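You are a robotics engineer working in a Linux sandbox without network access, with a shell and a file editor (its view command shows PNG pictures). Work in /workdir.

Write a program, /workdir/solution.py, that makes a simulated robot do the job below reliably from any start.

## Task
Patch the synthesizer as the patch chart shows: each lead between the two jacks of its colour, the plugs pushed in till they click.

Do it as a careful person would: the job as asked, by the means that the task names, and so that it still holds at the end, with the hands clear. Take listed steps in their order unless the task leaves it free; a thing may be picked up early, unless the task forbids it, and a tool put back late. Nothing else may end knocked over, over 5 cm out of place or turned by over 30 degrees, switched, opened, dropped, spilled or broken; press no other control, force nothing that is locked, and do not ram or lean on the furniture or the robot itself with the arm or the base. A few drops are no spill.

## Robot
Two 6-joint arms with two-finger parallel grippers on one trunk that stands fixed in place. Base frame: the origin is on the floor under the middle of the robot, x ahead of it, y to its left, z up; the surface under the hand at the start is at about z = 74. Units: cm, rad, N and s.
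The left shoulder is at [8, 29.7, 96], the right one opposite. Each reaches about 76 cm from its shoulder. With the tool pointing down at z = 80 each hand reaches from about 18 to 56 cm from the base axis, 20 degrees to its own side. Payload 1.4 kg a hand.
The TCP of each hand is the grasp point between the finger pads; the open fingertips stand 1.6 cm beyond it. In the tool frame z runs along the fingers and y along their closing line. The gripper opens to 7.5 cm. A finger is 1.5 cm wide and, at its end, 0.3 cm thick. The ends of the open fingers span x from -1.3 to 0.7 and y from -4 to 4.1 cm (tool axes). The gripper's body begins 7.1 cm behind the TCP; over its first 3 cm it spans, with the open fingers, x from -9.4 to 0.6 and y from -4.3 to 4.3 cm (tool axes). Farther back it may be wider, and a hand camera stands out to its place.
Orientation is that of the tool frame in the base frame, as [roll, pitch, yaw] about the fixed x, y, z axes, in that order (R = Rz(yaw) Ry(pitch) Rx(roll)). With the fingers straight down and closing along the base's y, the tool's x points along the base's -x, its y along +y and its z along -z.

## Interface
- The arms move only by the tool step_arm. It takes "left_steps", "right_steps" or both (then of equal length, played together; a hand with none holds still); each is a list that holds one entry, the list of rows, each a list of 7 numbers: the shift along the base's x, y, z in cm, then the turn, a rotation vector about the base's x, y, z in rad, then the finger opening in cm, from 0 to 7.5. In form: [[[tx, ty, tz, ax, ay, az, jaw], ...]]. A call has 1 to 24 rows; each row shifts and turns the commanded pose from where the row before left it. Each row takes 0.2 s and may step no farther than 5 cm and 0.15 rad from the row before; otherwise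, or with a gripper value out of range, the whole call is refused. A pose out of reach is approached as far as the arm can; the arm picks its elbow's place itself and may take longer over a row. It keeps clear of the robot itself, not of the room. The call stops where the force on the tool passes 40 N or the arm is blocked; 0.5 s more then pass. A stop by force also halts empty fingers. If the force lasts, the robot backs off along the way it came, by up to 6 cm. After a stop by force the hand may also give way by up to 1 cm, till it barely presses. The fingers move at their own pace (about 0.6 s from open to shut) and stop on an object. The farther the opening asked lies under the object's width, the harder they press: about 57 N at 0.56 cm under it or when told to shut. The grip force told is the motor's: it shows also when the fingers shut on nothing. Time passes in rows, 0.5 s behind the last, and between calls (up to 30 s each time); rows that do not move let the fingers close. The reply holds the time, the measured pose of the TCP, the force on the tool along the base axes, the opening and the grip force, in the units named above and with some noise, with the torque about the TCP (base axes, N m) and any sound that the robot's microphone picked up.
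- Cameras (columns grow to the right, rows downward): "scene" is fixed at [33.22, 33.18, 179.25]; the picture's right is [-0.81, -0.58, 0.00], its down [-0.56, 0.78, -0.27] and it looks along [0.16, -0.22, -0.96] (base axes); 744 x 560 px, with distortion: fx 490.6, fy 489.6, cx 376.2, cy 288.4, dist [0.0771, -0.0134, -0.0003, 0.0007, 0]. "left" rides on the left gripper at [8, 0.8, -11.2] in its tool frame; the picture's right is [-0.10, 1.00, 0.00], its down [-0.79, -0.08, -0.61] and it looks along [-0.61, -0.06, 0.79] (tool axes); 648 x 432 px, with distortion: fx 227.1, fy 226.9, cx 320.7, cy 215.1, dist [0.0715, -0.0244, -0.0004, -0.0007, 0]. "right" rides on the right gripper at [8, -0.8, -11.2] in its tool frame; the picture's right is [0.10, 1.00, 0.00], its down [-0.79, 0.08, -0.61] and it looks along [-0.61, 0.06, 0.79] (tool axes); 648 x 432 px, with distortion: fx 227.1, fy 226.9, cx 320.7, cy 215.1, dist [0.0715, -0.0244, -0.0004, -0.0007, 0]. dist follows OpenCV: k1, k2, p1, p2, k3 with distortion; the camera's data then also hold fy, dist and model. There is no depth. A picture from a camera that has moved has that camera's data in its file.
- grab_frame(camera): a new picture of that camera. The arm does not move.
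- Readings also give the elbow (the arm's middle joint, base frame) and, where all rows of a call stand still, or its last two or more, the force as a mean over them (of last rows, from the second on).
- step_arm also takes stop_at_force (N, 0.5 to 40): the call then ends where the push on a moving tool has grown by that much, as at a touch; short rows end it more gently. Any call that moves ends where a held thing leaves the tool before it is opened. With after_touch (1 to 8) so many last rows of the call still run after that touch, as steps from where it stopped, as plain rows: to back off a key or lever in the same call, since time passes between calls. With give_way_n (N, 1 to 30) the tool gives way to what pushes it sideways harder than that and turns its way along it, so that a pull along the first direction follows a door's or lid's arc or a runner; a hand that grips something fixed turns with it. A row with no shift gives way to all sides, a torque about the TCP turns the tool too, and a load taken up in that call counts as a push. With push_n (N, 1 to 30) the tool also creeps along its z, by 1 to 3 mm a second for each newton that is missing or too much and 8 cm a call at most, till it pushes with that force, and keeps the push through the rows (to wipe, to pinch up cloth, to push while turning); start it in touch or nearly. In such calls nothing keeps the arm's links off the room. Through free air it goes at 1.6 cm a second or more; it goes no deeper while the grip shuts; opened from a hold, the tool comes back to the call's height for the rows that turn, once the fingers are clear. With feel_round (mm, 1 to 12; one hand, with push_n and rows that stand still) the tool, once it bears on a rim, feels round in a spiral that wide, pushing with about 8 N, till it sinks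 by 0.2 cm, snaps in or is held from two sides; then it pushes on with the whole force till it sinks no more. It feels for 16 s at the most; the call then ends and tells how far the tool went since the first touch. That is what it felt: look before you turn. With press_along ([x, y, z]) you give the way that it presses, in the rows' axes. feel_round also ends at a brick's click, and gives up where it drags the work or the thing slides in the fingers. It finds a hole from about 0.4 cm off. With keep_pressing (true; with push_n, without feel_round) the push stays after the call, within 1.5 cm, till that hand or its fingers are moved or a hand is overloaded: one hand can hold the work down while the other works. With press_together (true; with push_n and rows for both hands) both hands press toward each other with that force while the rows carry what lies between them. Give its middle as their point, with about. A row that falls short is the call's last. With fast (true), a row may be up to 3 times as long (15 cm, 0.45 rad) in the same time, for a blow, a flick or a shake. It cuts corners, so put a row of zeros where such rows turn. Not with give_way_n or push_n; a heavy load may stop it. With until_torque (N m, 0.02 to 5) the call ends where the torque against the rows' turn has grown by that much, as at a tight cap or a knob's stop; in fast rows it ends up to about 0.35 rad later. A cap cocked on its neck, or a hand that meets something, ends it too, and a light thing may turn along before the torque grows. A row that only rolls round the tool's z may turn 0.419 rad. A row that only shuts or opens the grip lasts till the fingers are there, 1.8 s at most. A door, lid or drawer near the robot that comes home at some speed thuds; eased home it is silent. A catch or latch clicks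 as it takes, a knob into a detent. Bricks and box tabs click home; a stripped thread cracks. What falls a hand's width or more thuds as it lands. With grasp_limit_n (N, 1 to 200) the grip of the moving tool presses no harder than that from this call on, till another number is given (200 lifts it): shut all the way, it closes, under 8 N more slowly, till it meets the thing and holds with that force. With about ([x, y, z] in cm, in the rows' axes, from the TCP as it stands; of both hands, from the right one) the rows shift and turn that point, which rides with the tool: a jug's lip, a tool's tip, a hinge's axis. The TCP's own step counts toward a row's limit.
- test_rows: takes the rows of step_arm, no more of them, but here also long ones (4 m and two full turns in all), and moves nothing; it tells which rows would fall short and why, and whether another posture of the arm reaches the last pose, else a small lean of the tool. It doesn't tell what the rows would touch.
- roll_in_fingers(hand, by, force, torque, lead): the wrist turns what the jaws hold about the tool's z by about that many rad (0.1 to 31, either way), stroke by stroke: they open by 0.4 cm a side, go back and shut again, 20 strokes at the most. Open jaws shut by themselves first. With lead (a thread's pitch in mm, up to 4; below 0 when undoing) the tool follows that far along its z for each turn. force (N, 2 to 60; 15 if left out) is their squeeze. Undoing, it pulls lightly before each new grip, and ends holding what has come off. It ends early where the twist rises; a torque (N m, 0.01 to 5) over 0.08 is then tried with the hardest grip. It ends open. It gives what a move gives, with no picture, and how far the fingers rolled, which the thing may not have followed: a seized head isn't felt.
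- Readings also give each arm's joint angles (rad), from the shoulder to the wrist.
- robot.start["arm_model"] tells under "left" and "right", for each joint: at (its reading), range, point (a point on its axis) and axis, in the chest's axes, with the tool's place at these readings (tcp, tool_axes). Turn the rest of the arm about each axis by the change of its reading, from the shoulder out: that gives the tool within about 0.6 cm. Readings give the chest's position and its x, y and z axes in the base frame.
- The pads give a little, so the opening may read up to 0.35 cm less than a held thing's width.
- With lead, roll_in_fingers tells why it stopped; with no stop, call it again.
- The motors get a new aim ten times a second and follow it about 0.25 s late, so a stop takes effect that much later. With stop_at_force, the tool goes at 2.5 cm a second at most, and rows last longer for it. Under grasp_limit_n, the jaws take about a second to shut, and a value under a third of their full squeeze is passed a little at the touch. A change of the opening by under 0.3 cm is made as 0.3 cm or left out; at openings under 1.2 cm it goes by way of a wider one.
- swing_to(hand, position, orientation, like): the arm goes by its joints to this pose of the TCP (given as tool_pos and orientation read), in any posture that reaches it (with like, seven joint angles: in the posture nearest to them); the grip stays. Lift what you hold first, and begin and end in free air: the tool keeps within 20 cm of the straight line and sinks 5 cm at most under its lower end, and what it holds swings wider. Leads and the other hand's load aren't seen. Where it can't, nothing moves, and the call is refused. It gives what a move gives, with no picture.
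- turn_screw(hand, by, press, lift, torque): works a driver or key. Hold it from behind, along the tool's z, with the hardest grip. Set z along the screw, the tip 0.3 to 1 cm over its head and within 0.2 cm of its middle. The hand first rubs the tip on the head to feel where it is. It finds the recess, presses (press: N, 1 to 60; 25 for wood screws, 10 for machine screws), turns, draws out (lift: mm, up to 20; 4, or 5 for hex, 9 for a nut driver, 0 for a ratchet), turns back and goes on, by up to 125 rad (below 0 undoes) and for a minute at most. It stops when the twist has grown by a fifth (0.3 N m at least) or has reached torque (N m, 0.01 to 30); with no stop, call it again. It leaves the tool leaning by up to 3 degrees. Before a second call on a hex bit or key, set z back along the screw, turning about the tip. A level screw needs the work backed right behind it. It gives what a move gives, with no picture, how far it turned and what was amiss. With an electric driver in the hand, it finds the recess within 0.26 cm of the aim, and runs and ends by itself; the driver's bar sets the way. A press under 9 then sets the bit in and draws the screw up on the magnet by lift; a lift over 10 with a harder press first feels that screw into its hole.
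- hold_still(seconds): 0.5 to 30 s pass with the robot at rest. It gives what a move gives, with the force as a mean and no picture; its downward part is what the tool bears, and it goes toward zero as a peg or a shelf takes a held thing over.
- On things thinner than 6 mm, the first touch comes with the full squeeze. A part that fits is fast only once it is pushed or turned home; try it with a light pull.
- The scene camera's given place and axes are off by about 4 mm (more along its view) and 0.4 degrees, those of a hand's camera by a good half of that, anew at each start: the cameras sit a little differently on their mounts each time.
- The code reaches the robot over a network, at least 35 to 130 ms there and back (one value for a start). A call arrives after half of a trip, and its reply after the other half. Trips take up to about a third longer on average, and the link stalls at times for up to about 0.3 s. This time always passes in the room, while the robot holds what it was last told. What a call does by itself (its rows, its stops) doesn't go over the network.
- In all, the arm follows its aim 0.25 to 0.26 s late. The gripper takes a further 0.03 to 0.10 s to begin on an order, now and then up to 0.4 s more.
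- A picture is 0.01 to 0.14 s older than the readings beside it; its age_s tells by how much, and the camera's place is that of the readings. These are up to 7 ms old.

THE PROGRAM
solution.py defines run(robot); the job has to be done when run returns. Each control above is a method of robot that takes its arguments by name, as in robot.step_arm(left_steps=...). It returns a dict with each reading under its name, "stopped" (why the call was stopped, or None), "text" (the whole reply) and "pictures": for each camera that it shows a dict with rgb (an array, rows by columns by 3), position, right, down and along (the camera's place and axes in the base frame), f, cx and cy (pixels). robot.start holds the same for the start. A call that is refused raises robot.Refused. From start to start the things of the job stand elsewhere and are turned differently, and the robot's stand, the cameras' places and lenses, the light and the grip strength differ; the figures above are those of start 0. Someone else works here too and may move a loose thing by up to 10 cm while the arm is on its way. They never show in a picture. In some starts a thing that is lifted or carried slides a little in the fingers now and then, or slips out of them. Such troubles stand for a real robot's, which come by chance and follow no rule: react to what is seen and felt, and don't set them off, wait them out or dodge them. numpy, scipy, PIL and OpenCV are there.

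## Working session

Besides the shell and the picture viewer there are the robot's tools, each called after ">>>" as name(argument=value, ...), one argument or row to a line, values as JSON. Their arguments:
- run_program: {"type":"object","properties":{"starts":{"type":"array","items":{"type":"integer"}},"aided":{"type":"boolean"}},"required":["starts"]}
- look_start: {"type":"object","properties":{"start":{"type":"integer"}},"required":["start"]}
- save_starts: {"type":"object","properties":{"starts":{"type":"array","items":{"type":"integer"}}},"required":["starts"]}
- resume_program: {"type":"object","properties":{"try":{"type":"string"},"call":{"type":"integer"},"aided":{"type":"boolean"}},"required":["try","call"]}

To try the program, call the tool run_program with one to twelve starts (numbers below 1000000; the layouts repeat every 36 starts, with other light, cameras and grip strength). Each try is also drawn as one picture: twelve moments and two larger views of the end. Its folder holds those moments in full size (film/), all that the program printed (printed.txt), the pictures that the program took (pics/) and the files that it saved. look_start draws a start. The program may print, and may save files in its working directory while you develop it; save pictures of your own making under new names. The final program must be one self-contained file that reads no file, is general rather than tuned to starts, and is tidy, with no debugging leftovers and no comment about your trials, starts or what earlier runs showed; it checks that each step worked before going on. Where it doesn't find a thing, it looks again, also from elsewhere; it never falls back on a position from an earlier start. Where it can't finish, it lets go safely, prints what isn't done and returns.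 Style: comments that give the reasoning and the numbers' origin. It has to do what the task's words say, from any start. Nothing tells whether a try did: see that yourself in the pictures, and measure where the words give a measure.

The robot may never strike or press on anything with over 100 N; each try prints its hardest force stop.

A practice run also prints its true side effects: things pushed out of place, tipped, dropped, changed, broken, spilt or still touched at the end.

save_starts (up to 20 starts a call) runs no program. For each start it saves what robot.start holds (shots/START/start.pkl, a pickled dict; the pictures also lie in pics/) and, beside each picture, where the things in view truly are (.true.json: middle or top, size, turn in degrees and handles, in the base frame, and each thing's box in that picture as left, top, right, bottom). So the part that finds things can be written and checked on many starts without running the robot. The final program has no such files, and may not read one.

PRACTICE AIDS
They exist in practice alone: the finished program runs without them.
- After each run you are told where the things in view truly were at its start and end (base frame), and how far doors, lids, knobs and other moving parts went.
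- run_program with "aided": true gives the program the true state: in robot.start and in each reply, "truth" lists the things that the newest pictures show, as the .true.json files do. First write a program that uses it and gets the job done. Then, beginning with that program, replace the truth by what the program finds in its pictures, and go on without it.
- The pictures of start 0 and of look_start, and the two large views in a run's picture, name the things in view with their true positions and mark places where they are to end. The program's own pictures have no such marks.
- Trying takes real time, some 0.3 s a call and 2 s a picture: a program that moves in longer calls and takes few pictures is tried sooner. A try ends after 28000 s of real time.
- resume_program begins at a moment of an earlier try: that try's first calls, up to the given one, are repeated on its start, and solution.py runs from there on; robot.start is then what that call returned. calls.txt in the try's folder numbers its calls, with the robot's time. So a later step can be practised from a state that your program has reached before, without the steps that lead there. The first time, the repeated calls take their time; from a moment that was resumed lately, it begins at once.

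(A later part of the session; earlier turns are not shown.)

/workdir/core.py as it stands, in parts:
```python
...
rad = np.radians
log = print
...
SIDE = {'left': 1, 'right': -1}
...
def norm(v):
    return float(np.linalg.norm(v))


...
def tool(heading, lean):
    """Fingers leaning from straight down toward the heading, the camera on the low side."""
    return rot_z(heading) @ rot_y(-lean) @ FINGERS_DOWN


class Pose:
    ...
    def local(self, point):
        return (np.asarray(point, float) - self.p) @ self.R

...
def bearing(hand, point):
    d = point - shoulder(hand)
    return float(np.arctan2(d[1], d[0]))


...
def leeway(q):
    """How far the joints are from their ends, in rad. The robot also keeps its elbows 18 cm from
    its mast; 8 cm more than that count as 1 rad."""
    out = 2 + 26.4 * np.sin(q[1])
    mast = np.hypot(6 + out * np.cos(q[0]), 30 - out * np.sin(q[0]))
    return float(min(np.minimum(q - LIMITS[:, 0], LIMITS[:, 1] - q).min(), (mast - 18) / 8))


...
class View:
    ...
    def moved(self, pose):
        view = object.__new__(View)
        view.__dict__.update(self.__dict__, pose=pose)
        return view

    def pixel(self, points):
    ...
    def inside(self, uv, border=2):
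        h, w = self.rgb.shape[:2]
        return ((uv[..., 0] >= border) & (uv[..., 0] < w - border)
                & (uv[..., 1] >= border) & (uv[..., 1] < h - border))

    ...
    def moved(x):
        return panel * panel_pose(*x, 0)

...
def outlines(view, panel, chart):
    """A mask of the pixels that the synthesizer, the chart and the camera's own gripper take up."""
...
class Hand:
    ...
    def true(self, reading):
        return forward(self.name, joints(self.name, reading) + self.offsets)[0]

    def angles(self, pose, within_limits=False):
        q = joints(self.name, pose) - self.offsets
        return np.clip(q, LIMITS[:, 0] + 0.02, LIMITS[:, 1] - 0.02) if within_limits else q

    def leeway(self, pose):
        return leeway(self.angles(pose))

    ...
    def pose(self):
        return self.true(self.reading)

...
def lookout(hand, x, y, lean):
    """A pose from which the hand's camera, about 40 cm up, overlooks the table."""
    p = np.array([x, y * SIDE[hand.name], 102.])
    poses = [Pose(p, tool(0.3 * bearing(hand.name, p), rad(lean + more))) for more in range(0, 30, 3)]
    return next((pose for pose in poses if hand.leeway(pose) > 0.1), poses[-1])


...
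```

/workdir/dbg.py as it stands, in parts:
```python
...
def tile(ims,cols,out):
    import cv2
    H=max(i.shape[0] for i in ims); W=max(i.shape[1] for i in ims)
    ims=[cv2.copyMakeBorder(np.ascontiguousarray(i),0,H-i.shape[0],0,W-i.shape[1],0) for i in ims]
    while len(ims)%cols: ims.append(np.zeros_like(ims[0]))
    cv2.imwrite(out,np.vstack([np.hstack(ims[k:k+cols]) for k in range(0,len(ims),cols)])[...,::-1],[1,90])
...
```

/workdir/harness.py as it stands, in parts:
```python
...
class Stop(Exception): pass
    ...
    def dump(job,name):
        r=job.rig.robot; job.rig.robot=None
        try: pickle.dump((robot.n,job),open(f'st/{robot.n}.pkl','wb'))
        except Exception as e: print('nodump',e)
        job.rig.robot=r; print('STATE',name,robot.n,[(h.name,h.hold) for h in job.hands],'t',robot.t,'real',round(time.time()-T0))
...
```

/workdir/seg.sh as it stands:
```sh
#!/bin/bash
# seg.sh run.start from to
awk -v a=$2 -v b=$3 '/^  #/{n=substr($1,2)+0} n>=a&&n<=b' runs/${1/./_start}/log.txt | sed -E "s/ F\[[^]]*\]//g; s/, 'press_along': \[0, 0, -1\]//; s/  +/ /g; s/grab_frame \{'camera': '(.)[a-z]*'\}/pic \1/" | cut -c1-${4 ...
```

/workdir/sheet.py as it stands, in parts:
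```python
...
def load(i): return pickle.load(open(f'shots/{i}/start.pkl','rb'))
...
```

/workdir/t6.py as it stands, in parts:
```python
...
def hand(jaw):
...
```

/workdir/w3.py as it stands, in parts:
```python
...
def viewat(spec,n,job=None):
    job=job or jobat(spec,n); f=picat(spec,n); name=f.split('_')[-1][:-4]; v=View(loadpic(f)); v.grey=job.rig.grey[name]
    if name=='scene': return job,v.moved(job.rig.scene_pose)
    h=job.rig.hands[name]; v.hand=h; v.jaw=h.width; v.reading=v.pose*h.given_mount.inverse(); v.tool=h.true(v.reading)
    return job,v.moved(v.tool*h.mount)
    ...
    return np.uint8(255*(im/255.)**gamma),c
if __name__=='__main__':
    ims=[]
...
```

```bash
cd /workdir && python3 - <<'E'
import json,glob
t=json.load(open('shots/21/pics/000_scene.true.json'))
print(json.dumps(t)[:1500])
E
cat > c1.py <<'E'
from w3 import *
import json
job,v=viewat('033.57',416)
P=[];S=[]
for k in sorted(int(d.split('/')[-1]) for d in glob.glob('shots/*')):
    seen={}
    for cam in ('scene','left','right'):
        t=json.load(open(f'shots/{k}/pics/000_{cam}.true.json'))
        t=t if isinstance(t,list) else t.get('things',t)
        for th in t:
            c=th.get('centre') or th.get('middle') or th.get('top')
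            if th['name'].endswith('plug'): seen[(th['name'],round(c[0]),round(c[1]))]=c
            if th['name'].startswith('synth'): S.append(c)
    print(k,len(seen),end='; ')
    P+=[(k,n[0],c) for n,c in seen.items()]
pickle.dump((P,S),open('data/allplugs.pkl','wb'))
a=np.array([c for _,_,c in P]); print(a.min(0),a.max(0))
E
python3 c1.py
```

```text
{"time_s": 0.0, "things": [{"name": "red patch lead", "centre": [43.7, -45.6, 74.3], "corners": [[41.2, -40.0, 74.7], [41.4, -49.9, 74.2], [47.8, -47.9, 74.2], [45.4, -39.7, 74.7]], "top_z": 74.7, "box": [278, 140, 332, 171]}, {"name": "red plug", "centre": [40.9, -36.6, 74.7], "size": [1.4, 1.4, 7.2], "yaw": -27.0, "tilt": 90, "foot_top_z": [74.0, 75.4], "box": [318, 167, 329, 194]}, {"name": "red plug", "centre": [45.1, -36.3, 74.7], "size": [1.4, 1.4, 7.2], "yaw": -47.0, "tilt": 90, "foot_top_z": [74.0, 75.4], "box": [294, 171, 304, 198]}, {"name": "yellow patch lead", "centre": [37.2, 24.7, 74.3], "corners": [[33.5, 18.9, 74.7], [37.5, 17.8, 74.7], [40.1, 29.6, 74.2], [37.2, 30.2, 74.2]], "top_z": 74.7, "box": [365, 457, 422, 571]}, {"name": "yellow plug", "centre": [32.6, 15.7, 74.7], "size": [1.4, 1.4, 7.2], "yaw": -40.0, "tilt": 90, "foot_top_z": [74.0, 75.4], "box": [415, 410, 430, 464]}, {"name": "yellow plug", "centre": [36.6, 14.6, 74.7], "size": [1.4, 1.4, 7.2], "yaw": -96.0, "tilt": 90, "foot_top_z": [74.0, 75.4], "box": [379, 406, 394, 460]}, {"name": "green patch lead", "centre": [50.9, -47.1, 74.3], "corners": [[49.0, -40.0, 74.7], [50.0, -52.4, 74.2], [52.8, -52.5, 74.2], [53.1, -41.2, 74.7]], "top_z": 74.7, "box": [250, 135, 279, 171]}, {"name": "green plug", "centre": [49.9, -36.8, 74.7], "size": [1.4, 1.4, 7.2], "yaw": -24.0, "tilt": 90, "foot_top_z": [74.0, 75.4], "box": [263, 171, 279, 198]}, {"name":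 "green plug", "centre": [54.0, -37.9, 74.7], "size": 
0 10; 1 10; 2 10; 3 10; 4 10; 5 10; 6 10; 7 10; 8 10; 9 10; 10 10; 11 10; 12 10; 13 10; 14 10; 15 10; 16 10; 17 10; 18 10; 19 10; 20 10; 21 10; 22 10; 23 10; 24 10; 25 10; 26 10; 27 10; 28 10; 29 10; 30 10; 31 10; 32 10; 33 10; 34 10; 35 10; [ 18.7 -41.7  74.7] [70.9 32.6 74.8]
```

```bash
cd /workdir && cat > c2.py <<'E'
from w3 import *
import re
job,v0=viewat('033.57',416)
job,v1=viewat('033.57',413)
base={'right':v0,'left':v1}
P,S=pickle.load(open('data/allplugs.pkl','rb'))
pts=[c for _,_,c in P]
for f in glob.glob('runs/03[0-3]_start*/log.txt'):
    for l in open(f):
        if l.startswith('lying'):
            for r,a in re.findall(r'float64\(([\d.]+)\), array\(\[([^\]]*)\]',l):
                if float(r)>0.95: pts.append([float(x) for x in a.split(',')])
pts=np.array(pts); print(len(pts),pts.min(0),pts.max(0))
pickle.dump(pts,open('data/pts.pkl','wb'))
X,Y=np.mgrid[80:0:-0.5,70:-70:-0.5]; G=np.stack([X,Y,np.full(X.shape,74.7)],-1)
def cover(hand,pose):
    v=base[hand.name].moved(pose*hand.mount); v.tool=pose; v.jaw=3; v.hand=hand
    far=Pose([500,0,0],np.eye(3))
    m=outlines(v,far,far); ok=np.ones(X.shape,bool)
    for d in ([3,0,0],[-3,0,0],[0,3,0],[0,-3,0]):
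        uv=v.pixel(G+d); ins=v.inside(uv)&(v.pose.local(G+d)[...,2]>3)
        u=np.clip(uv,0,[647,431]).astype(int); ok&=ins&(m[u[...,1],u[...,0]]==0)
    return ok&(np.linalg.norm(G-v.pose.p,axis=-1)<58)
def show(stands,name):
    n=sum(cover(h,p).astype(int) for h,p in stands)
    im=cv2.applyColorMap(np.uint8(np.clip(n,0,4)*60),cv2.COLORMAP_VIRIDIS)[...,::-1]; im=cv2.resize(im,None,fx=3,fy=3,interpolation=0).copy()
    for p in pts: cv2.circle(im,(int((70-p[1])*6),int((80-p[0])*6)),2,(255,0,0),-1)
    cv2.putText(im,name,(3,20),0,0.7,(255,255,255),2)
    idx=(np.clip(((80-pts[:,0])*2).astype(int),0,159),np.clip(((70-pts[:,1])*2).astype(int),0,279)); print(name,np.bincount(n[idx]))
    return im
if __name__=='__main__':
    ims=[show([(h,lookout(h,*at)) for at in ((32,24,0),(42,24,18),(36,6,5)) for h in job.hands],'old')]
    for at in ((32,24,0),(42,24,18),(36,6,5)):
        ims.append(show([(h,lookout(h,*at)) for h in job.hands[1:]],str(at)))
    tile(ims,2,'v/a.jpg')
E
python3 c2.py
```

```text
1566 [ 18.42 -45.16  74.7 ] [71.25 33.41 74.8 ]
old [ 47 106 562 460 309  49  33]
(32, 24, 0) [734 832]
(42, 24, 18) [973 593]
(36, 6, 5) [ 529 1037]
```

View /workdir/v/a.jpg

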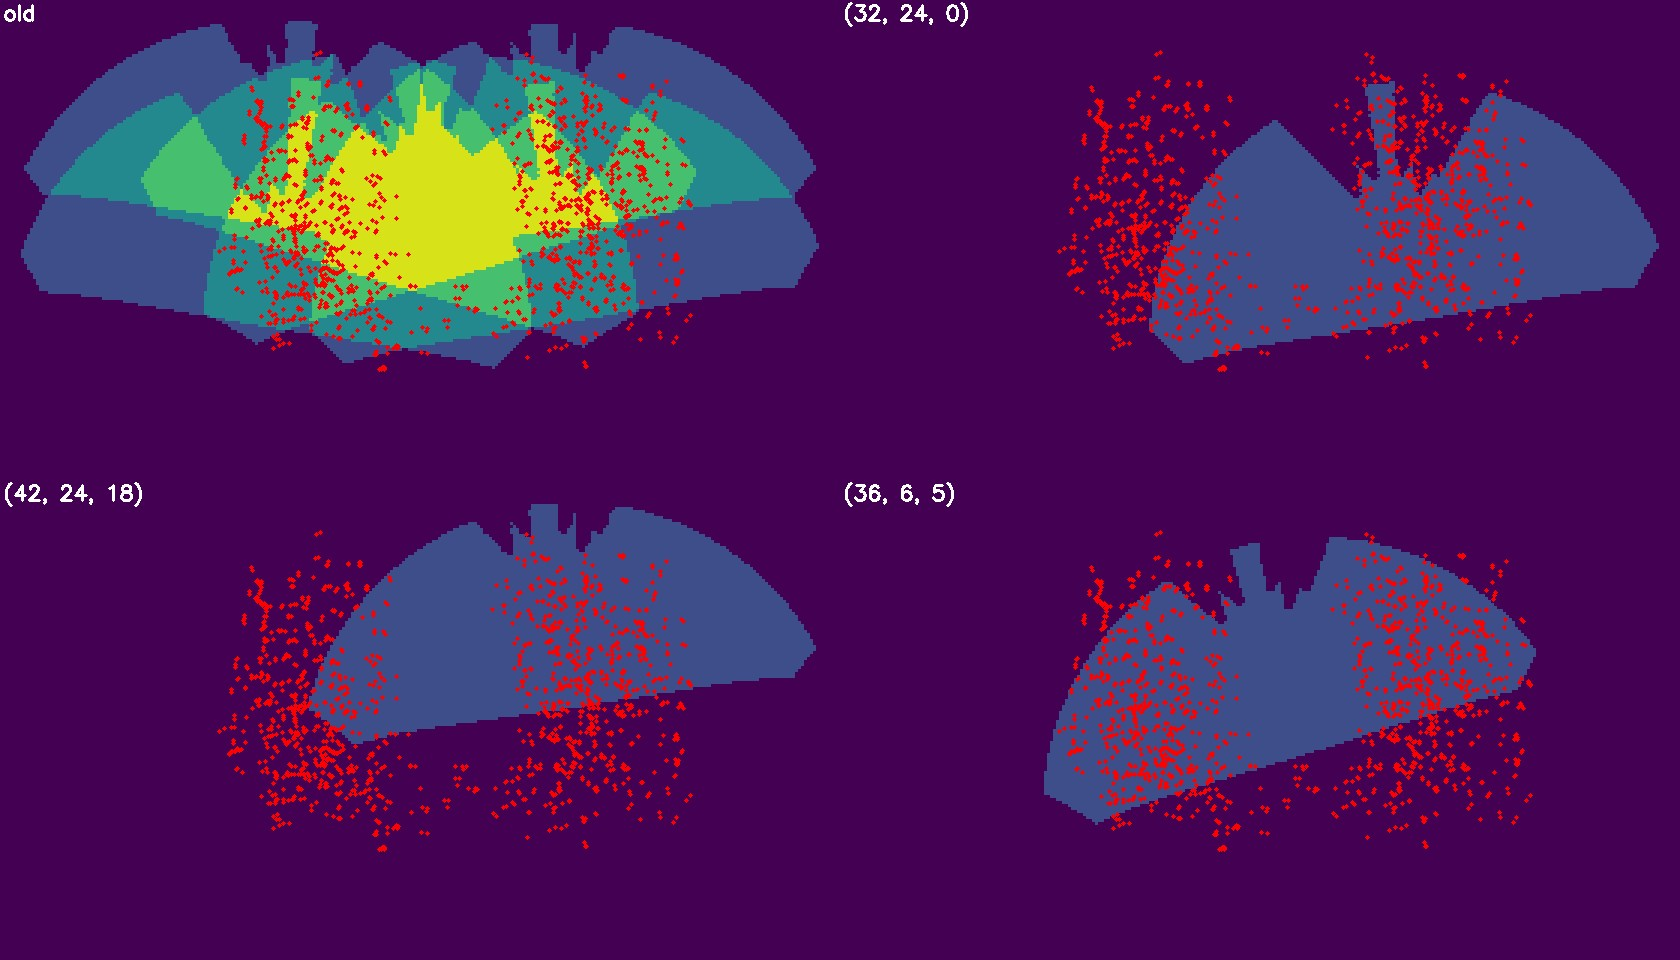

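```bash
cd /workdir && cat > c3.py <<'E'
from c2 import *
def lk(hand,x,y,z,lean,hd=0.3):
    p=np.array([x,y*SIDE[hand.name],z])
    poses=[Pose(p,tool(hd*bearing(hand.name,p),rad(lean+more))) for more in range(0,30,3)]
    k=next((k for k,pose in enumerate(poses) if hand.leeway(pose)>0.1),-1); print((x,y,z,lean),'more',3*k,hand.angles(poses[k]).round(2),(poses[k]*hand.mount).p)
    return poses[k]
ims=[]
for at in ((32,24,102,0),(24,32,96,-10),(24,32,94,-15),(26,34,92,-20),(26,10,94,-10),(26,12,92,-15)):
    ims.append(show([(h,lk(h,*at)) for h in job.hands[1:]],str(at)))
tile(ims,2,'v/a.jpg')
E
python3 c3.py
```

```text
1566 [ 18.42 -45.16  74.7 ] [71.25 33.41 74.8 ]
(32, 24, 102, 0) more 6 [0.22 0.07 1.58 1.42 1.59 0.13] [ 22.54 -25.39 112.29]
(32, 24, 102, 0) [734 832]
(24, 32, 96, -10) more 0 [-0.08 -0.01  1.95  1.4   1.58 -0.07] [ 17.65 -32.54 108.52]
(24, 32, 96, -10) [1294  272]
(24, 32, 94, -15) more 0 [-0.08  0.09  1.97  1.37  1.59 -0.07] [ 18.76 -32.57 107.03]
(24, 32, 94, -15) [1319  247]
(26, 34, 92, -20) more 0 [-0.15  0.27  1.87  1.37  1.6  -0.1 ] [ 21.9  -34.51 105.43]
(26, 34, 92, -20) [1372  194]
(26, 10, 94, -10) more 0 [0.68 0.35 1.61 1.36 1.5  0.42] [ 20.02 -12.21 106.52]
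(26, 10, 94, -10) [569 997]
(26, 12, 92, -15) more 0 [0.62 0.39 1.66 1.35 1.47 0.36] [ 21.07 -13.87 105.03]
(26, 12, 92, -15) [673 893]
```

View /workdir/v/a.jpg

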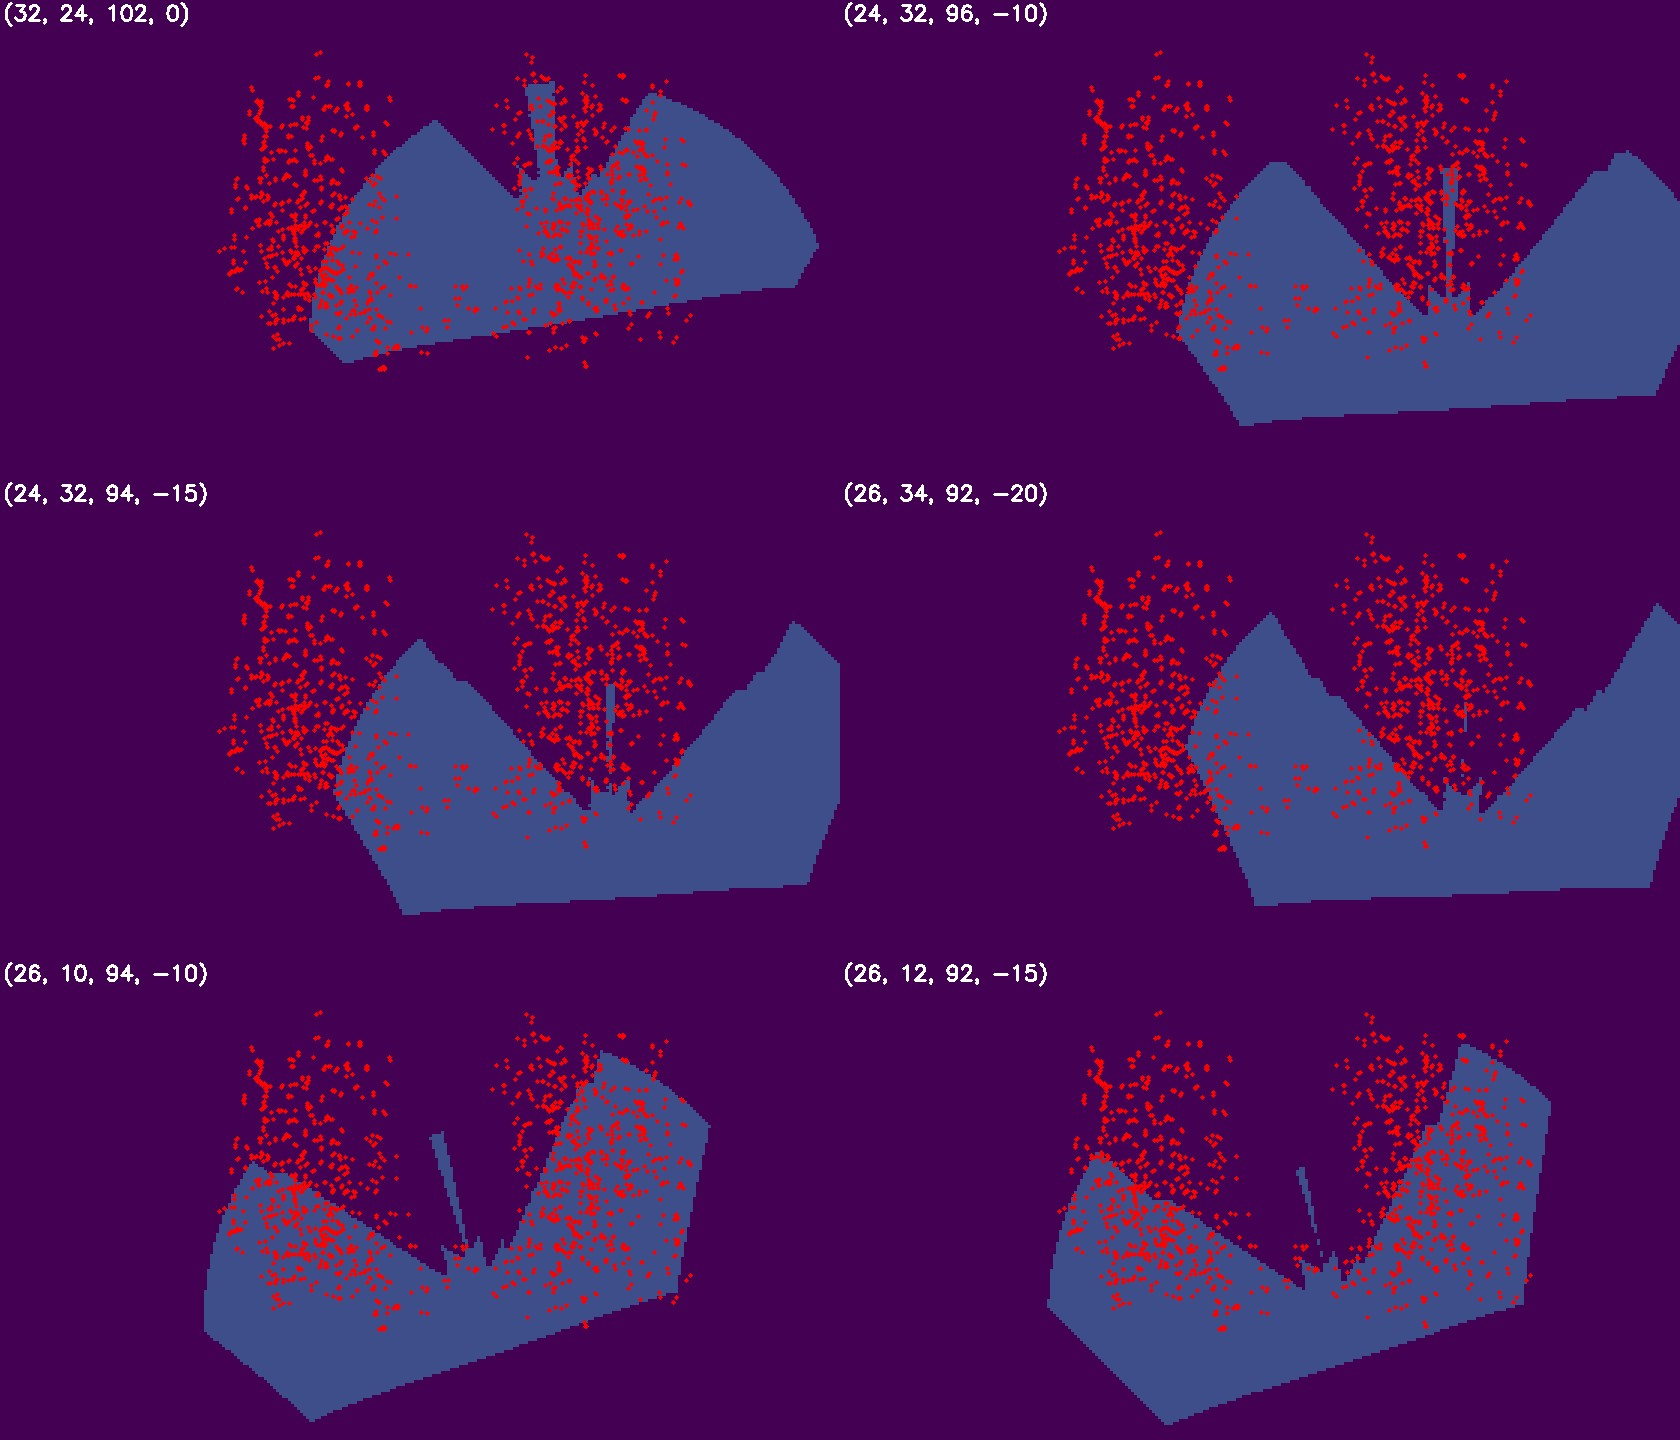

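```bash
cd /workdir && awk '/^  #/{n=substr($1,2)+0} n>=640&&n<=648' runs/033_start57/log.txt | cut -c1-330; echo; awk '/^  #/{n=substr($1,2)+0} n>=108&&n<=121' runs/033_start58/log.txt | cut -c1-330; tail -n 3 runs/033_start5[78]/printed.txt
```

```text
  #640 1125.7 r:[36.06, -18.32, 82.57] F[-0.7, 0.0, 7.2] w1.27 {'push_n': 10, 'press_along': [0, 0, -1]} 
  #641 grab_frame {'camera': 'right'} 
drift 17 [-0.28 -0.05  0.21]
PECK 0 [ 0.11  0.04 -1.46]
  #642 1128.7 r:[35.98, -18.31, 82.07] F[-6.9, -3.4, 20.6] w1.27 {'push_n': 20, 'press_along': [0, 0, -1]} 
push 20 0 [-0.08  0.01 -0.5 ]
  #643 1131.5 r:[35.91, -18.29, 81.44] F[-8.0, -2.5, 24.3] w1.26 {'push_n': 22, 'press_along': [0, 0, -1]} 
push 22 3.5 [-0.15  0.03 -1.12]
  #644 1134.3 r:[36.08, -18.33, 80.8] F[-10.5, -3.8, 23.6] w1.26 {'push_n': 22, 'press_along': [0, 0, -1]} 
push 22 6 [ 0.01 -0.01 -1.75]
  #645 1135.9 r:[36.21, -18.29, 80.69] F[-2.2, -0.7, 3.2] w1.27 {'push_n': 27, 'press_along': [0, 0, -1]} {'stopped': 'stopped in row 5 (right hand): the force on the tool passed its limit at 40 N (the readings are from after the stop); the commande', 'heard': 'snap', 'stopped in row 5 (right hand)': 'the force on the tool passe
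push 27 6 [ 0.16  0.03 -1.91]
PECK snap
  #646 1137.3 r:[36.22, -18.31, 80.69] F[-1.8, 0.7, 4.0] w1.27 {'push_n': 1, 'press_along': [0, 0, -1]} 
  #647 1138.5 r:[36.24, -18.39, 80.7] F[0.5, -0.4, 2.7] w2.73  
  #648 1140.7 r:[36.05, -18.43, 96.65] F[-0.1, 0.8, 0.2] w2.77  
STATE yellow 648 [('left', None), ('right', None)] t 1140.7 real 2758

  #108 180.3 r:[42.15, -1.96, 88.55] F[-0.1, 0.8, 1.4] w1.26  
  #109 grab_frame {'camera': 'right'} 
drift 33 [-0.06  0.03  0.12]
ends 2 0.0 0.76 0.97
  #110 181.6 r:[42.26, -1.88, 86.78] F[-4.9, -3.3, 0.2] w1.26  
  #111 grab_frame {'camera': 'right'} 
drift 34 [-0.04  0.03  0.12]
ends 3 0.0 0.74 0.98
  #112 182.8 r:[42.34, -1.95, 85.45] F[-0.2, 0.0, 1.4] w1.26  
  #113 184.8 r:[42.35, -1.87, 83.09] F[-1.3, 0.2, 6.4] w1.26 {'push_n': 10, 'press_along': [0, 0, -1]} 
  #114 grab_frame {'camera': 'right'} 
drift 29 [-0.03  0.13  0.19]
PECK 0 [-0.01  0.07 -1.55]
  #115 187.8 r:[42.32, -1.91, 82.8] F[-3.8, -2.8, 20.5] w1.26 {'push_n': 20, 'press_along': [0, 0, -1]} 
push 20 0 [-0.03 -0.04 -0.29]
  #116 190.6 r:[42.45, -1.79, 82.52] F[-7.9, -5.0, 20.3] w1.26 {'push_n': 22, 'press_along': [0, 0, -1]} 
push 22 3.5 [ 0.1   0.08 -0.59]
  #117 193.4 r:[42.48, -1.76, 81.49] F[-10.5, -8.5, 23.3] w1.26 {'push_n': 22, 'press_along': [0, 0, -1]} 
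push 22 6 [ 0.13  0.11 -1.63]
  #118 194.4 r:[42.57, -1.88, 81.65] F[1.5, 2.5, 5.4] w1.26 {'push_n': 27, 'press_along': [0, 0, -1]} {'stopped': 'stopped in row 2 (right hand): the force on the tool passed its limit at 40 N (the readings are from after the stop); the commande', 'heard': 'snap', 'stopped in row 2 (right hand)': 'the force on the tool passed it
push 27 6 [ 0.22  0.02 -1.51]
PECK snap
  #119 195.8 r:[42.58, -1.88, 81.68] F[1.2, 2.2, 4.0] w1.26 {'push_n': 1, 'press_along': [0, 0, -1]} 
  #120 197.0 r:[42.52, -1.72, 81.73] F[0.8, 2.8, 4.8] w2.76  
  #121 199.2 r:[42.46, -1.94, 97.31] F[0.3, 0.9, -0.7] w2.76  
STATE orange 121 [('left', None), ('right', None)] t 199.2 real 591
==> runs/033_start57/printed.txt <==
done 1613.7 4041 16 16

==> runs/033_start58/printed.txt <==
done 1333.9 3898 16 16
```

```bash
cd /workdir && ./seg.sh 033.88 868 1003 150 | grep -vE "^ #[0-9]+ [0-9.]+ .*w[0-9.]+ *$|pic |^drift"; ./seg.sh 033.58 293 320 220| grep -vE "^ #[0-9]+ [0-9.]+ .*w[0-9.]+ *$"; ./seg.sh 033.56 707 740 220
```

```text
PECK 0 [ 0.06 0.09 -1.53]
 #869 1258.1 r:[51.4, 5.59, 81.37] w1.25 {'push_n': 20} {'heard': 'snap'}
push 20 0 [-0.05 -0.09 -1.83]
PECK snap
 #870 1259.5 r:[51.4, 5.68, 81.74] w1.25 {'push_n': 1} 
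STATE pink 872 [('left', 'pin'), ('right', None)] t 1263.0 real 4014
in holder 1.05 1 [-4.02 0.25 0.97] [-4.22 0. 1.25] [ 0.96 0.01 -0.3 ] [ 0.95 -0. -0.3 ]
in holder 1.12 1 [-4.2 -0.01 0.86] [-4.22 0. 1.25] [ 0.95 -0.01 -0.31] [ 0.95 -0. -0.3 ]
taken 1.25 [1.47 0.18 4.83] [ 0.47 -0. 0.88] [1.97 0. 4.77]
STATE pink 883 [('left', None), ('right', 'barrel')] t 1278.2 real 4059
synth [8, 0]
ends 1 -0.12 0.9 0.87
ends 2 0.03 0.88 0.85
ends 3 -0.02 0.98 0.67
 #891 1287.8 r:[51.41, 1.0, 84.41] w1.25 {'push_n': 10} 
PECK 0 [ 0.27 -0.03 0.17]
ends 1 0.03 0.96 0.79
ends 2 0.0 0.88 0.65
 #898 1293.3 r:[51.42, 0.68, 83.64] w1.25 {'push_n': 10} 
PECK 1 [ 0.21 0.1 -0.94]
 #900 1296.2 r:[51.3, 0.74, 82.48] w1.25 {'push_n': 20} 
push 20 0 [-0.12 0.06 -1.16]
 #901 1299.0 r:[51.47, 0.81, 82.29] w1.25 {'push_n': 22} 
push 22 3.5 [ 0.05 0.13 -1.36]
 #902 1301.8 r:[51.52, 0.88, 82.17] w1.25 {'push_n': 22} 
push 22 6 [ 0.11 0.21 -1.49]
 #903 1304.5 r:[51.61, 0.88, 81.88] w1.25 {'push_n': 27} 
push 27 6 [ 0.19 0.21 -1.79]
PECK stalled 2.2952165916043015 0
 #905 1306.1 r:[51.67, 0.93, 82.35] w1.25 {'push_n': 1} 
pushed again
 #911 1318.9 r:[51.7, 0.96, 81.97] w1.25 {'push_n': 20} 
push 20 0 [-0.1 -0.02 -1.14]
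 #912 1321.7 r:[51.7, 1.08, 81.77] w1.25 {'push_n': 22} 
push 22 3.5 [-0.1 0.1 -1.35]
 #913 1324.5 r:[51.83, 1.12, 81.68] w1.25 {'push_n': 22} 
push 22 6 [ 0.04 0.14 -1.45]
 #914 1327.3 r:[51.96, 1.11, 81.47] w1.25 {'push_n': 27} 
push 27 6 [ 0.16 0.13 -1.66]
 #915 1328.6 r:[52.0, 1.16, 81.92] w1.25 {'push_n': 1} 
drawn 1.25 [2.17 0.18 4.72]
stir
ends 1 0.03 0.51 0.9
ends 2 0.03 0.68 0.87
 #933 1353.0 r:[51.75, 1.15, 84.95] w1.25 {'push_n': 10} 
PECK 0 [-0.2 0.14 0.13]
ends 1 -0.07 0.49 0.9
ends 2 0.03 0.72 0.91
 #940 1358.6 r:[50.34, 0.71, 84.94] w1.25 {'push_n': 10} 
PECK 1 [0.04 0.15 0.06]
ends 1 0.05 0.72 0.89
ends 2 0.03 0.8 0.91
 #947 1364.1 r:[50.36, 0.57, 84.93] w1.25 {'push_n': 10} 
PECK 2 [-0.06 0.03 -0.03]
ends 1 -0.02 0.25 0.91
ends 2 0.0 0.43 0.86
 #954 1369.5 r:[50.53, 0.78, 84.98] w1.25 {'push_n': 10} 
PECK 3 [0.17 0.05 0.06]
stir
ends 1 0.0 0.51 0.86
ends 2 -0.02 0.68 0.89
 #965 1383.8 r:[50.37, 0.76, 84.94] w1.25 {'push_n': 10} 
PECK 4 [ 0.13 0.16 -0. ]
ends 1 0.0 0.85 0.87
ends 2 0.03 0.83 0.9
 #972 1389.2 r:[50.43, 0.33, 84.96] w1.25 {'push_n': 10} 
PECK 5 [-0.13 -0.21 -0.02]
pink lead: the plug does not click into LFO SINE
 #974 1390.9 l:[36.92, 33.83, 109.29] w2.96 r:[50.44, 0.34, 84.96] w1.25 {'seconds': 1.0} 
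STATE pink 976 [('left', None), ('right', 'barrel')] t 1393.7 real 4754
inspected 1.09 [1.88 0.25 5.27] [2.11 0.18 5.02] [0.43 0.03 0.9 ] [ 0.49 -0. 0.87]
synth [0, 0]
synth [18, 17] 2.71
ends 1 -0.15 1.34 0.88
stir
ends 2 0.03 1.07 0.81
ends 3 0.03 1.0 0.85
 #994 1419.3 r:[50.1, 0.67, 83.4] w1.25 {'push_n': 10} 
PECK 0 [-0.04 0.09 -1.57]
 #996 1422.3 r:[50.02, 0.66, 82.79] w1.25 {'push_n': 20} 
push 20 0 [-0.08 -0.01 -0.62]
 #997 1425.1 r:[50.18, 0.75, 81.99] w1.25 {'push_n': 22} 
push 22 3.5 [ 0.08 0.08 -1.43]
 #998 1427.9 r:[50.28, 0.86, 81.62] w1.25 {'push_n': 22} {'heard': 'snap'}
push 22 6 [ 0.18 0.2 -1.8 ]
PECK snap
 #999 1429.3 r:[50.33, 0.89, 81.95] w1.25 {'push_n': 1} 
STATE end 1003 [('left', None), ('right', None)] t 1439.8 real 4964
STATE blue 293 [('left', None), ('right', None)] t 465.4 real 1341
 #296 pic s 
synth [40, 40] 0.03
lying blue [(np.float64(0.94), array([32.72, 17.62, 74.7 ])), (np.float64(0.93), array([28.53, 17.57, 74.7 ])), (np.float64(0.62), array([ 49.78, -45.43, 74.7 ])), (np.float64(0.15), array([ 50.6 , -49.93, 74.7 ]))]
 #298 pic l 
lying blue [(np.float64(0.88), array([28.05, 17.09, 74.7 ])), (np.float64(0.75), array([32.22, 17.26, 74.7 ]))]
blue lead: the plug is not where it was seen
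 #299 480.0 l:[34.47, 17.27, 83.92] w2.69 r:[12.82, -51.86, 100.33] w2.76 {'seconds': 1.0} 
STATE blue 302 [('left', None), ('right', None)] t 483.9 real 1366
 #304 pic l 
synth [30, 30] 0.84
lying blue [(np.float64(0.92), array([27.99, 17.53, 74.7 ])), (np.float64(0.91), array([32.13, 17.59, 74.7 ])), (np.float64(0.91), array([32.11, 17.63, 74.7 ])), (np.float64(0.58), array([ 49.89, -46.9 , 74.7 ]))]
 #306 pic l 
lying blue [(np.float64(0.75), array([32.09, 18.22, 74.7 ])), (np.float64(0.69), array([32.14, 17.15, 74.7 ])), (np.float64(0.69), array([28.06, 17.23, 74.7 ])), (np.float64(0.6), array([27.9 , 19.35, 74.7 ]))]
blue lead: the plug is not where it was seen
 #307 495.4 l:[29.63, 17.15, 83.72] w2.69 r:[12.88, -51.81, 100.34] w3.04 {'seconds': 1.0} 
STATE blue 310 [('left', None), ('right', None)] t 499.3 real 1387
 #313 pic r 
synth [30, 30] 0.61
lying blue [(np.float64(0.92), array([32.57, 16.91, 74.7 ])), (np.float64(0.92), array([28.47, 16.83, 74.7 ])), (np.float64(0.51), array([ 50.62, -46.29, 74.7 ])), (np.float64(0.23), array([ 50.13, -50.69, 74.7 ]))]
 #315 pic r 
lying blue [(np.float64(0.94), array([32.61, 17.82, 74.7 ])), (np.float64(0.89), array([28.46, 17.77, 74.7 ])), (np.float64(0.75), array([28.46, 18.19, 74.7 ]))]
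picked 1.23 [-0.35 -0.45 1.19]
STATE blue 320 [('left', None), ('right', 'across')] t 518.3 real 1416
 #707 1078.2 r:[45.86, -18.07, 97.01] w2.77 
STATE pink 707 [('left', None), ('right', None)] t 1078.2 real 3354
 #708 1083.0 l:[11.99, 50.04, 100.66] w3.0 r:[12.65, -49.72, 99.99] w2.77 
 #709 pic s 
synth [28, 28] 0.03
lying pink [(np.float64(0.89), array([ 40.75, -33.75, 74.7 ])), (np.float64(0.88), array([ 42.8 , -34.36, 74.7 ]))]
 #710 1088.6 r:[41.23, -33.6, 84.12] w2.77 
 #711 pic r 
lying pink [(np.float64(0.96), array([ 40.59, -33.82, 74.7 ])), (np.float64(0.95), array([ 42.66, -34.3 , 74.7 ])), (np.float64(0.8), array([ 42.65, -34.33, 74.7 ])), (np.float64(0.57), array([ 38.89, -39.62, 74.7 ]))]
 #712 1090.2 r:[41.11, -33.6, 78.47] w2.77 
 #713 1091.0 r:[40.73, -33.56, 78.31] w2.77 
 #714 1092.4 r:[41.29, -33.56, 76.6] w2.77 
 #715 1093.5 r:[41.12, -33.43, 76.66] w0.0 
picked 0.0 [-0.36 -0.38 1.82]
 #716 1095.5 r:[41.13, -33.37, 76.88] w2.8 
pink lead: the fingers missed the barrel
 #717 1097.1 l:[11.97, 50.03, 100.63] w3.0 r:[41.13, -33.38, 76.88] w2.8 {'seconds': 1.0} 
 #718 1098.1 l:[11.97, 50.03, 100.63] w3.0 
 #719 1099.0 r:[41.13, -33.38, 76.89] w3.1 
 #720 1101.0 r:[41.44, -33.29, 85.72] w3.1 
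STATE pink 720 [('left', None), ('right', None)] t 1101.0 real 3385
 #721 1106.0 r:[12.62, -49.7, 100.06] w3.1 
 #722 1108.8 l:[31.42, 23.72, 102.56] w3.0 
 #723 pic l 
synth [13, 13] 0.97
lying pink [(np.float64(0.58), array([ 40.66, -34.82, 74.7 ]))]
 #724 1113.0 l:[11.91, 50.09, 100.73] w3.0 
 #725 1115.8 r:[32.3, -23.65, 102.27] w3.1 
 #726 pic r 
synth [23, 23] 0.97
lying pink [(np.float64(1.01), array([ 40.7 , -33.66, 74.7 ])), (np.float64(0.6), array([ 41.26, -47.04, 74.7 ])), (np.float64(0.5), array([ 38.78, -39.25, 74.7 ])), (np.float64(0.46), array([ 42.65, -34.1 , 74.7 ]))]
 #727 1122.0 r:[41.03, -33.38, 83.92] w2.8 
 #728 pic r 
lying pink [(np.float64(0.96), array([ 40.73, -34. , 74.7 ])), (np.float64(0.93), array([ 42.64, -34.31, 74.7 ])), (np.float64(0.48), array([ 38.63, -46.4 , 74.7 ]))]
 #729 1123.4 r:[41.38, -33.69, 78.39] w2.8 
 #730 1124.2 r:[40.86, -33.8, 78.32] w2.8 
 #731 1125.6 r:[41.71, -33.8, 76.55] w2.83 
 #732 1126.8 r:[41.31, -33.87, 76.05] w0.0 
picked 0.0 [-0.08 -0.49 1.22]
 #733 1127.9 r:[41.08, -33.78, 75.97] w2.8 
pink lead: the fingers missed the barrel
 #734 1129.5 l:[11.89, 50.11, 100.73] w3.0 r:[41.08, -33.78, 75.96] w2.8 {'seconds': 1.0} 
 #735 1130.5 l:[11.89, 50.11, 100.73] w3.0 
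 #736 1131.4 r:[40.96, -33.87, 75.85] w3.1 
 #737 1133.2 r:[40.02, -33.84, 83.95] w3.1 
STATE pink 737 [('left', None), ('right', None)] t 1133.2 real 3426
 #738 1138.2 r:[11.33, -49.85, 99.32] w3.1 
 #739 1141.7 l:[41.79, 23.71, 102.99] w3.0 
 #740 pic l 
synth [14, 0] 0.91
lying pink []
```

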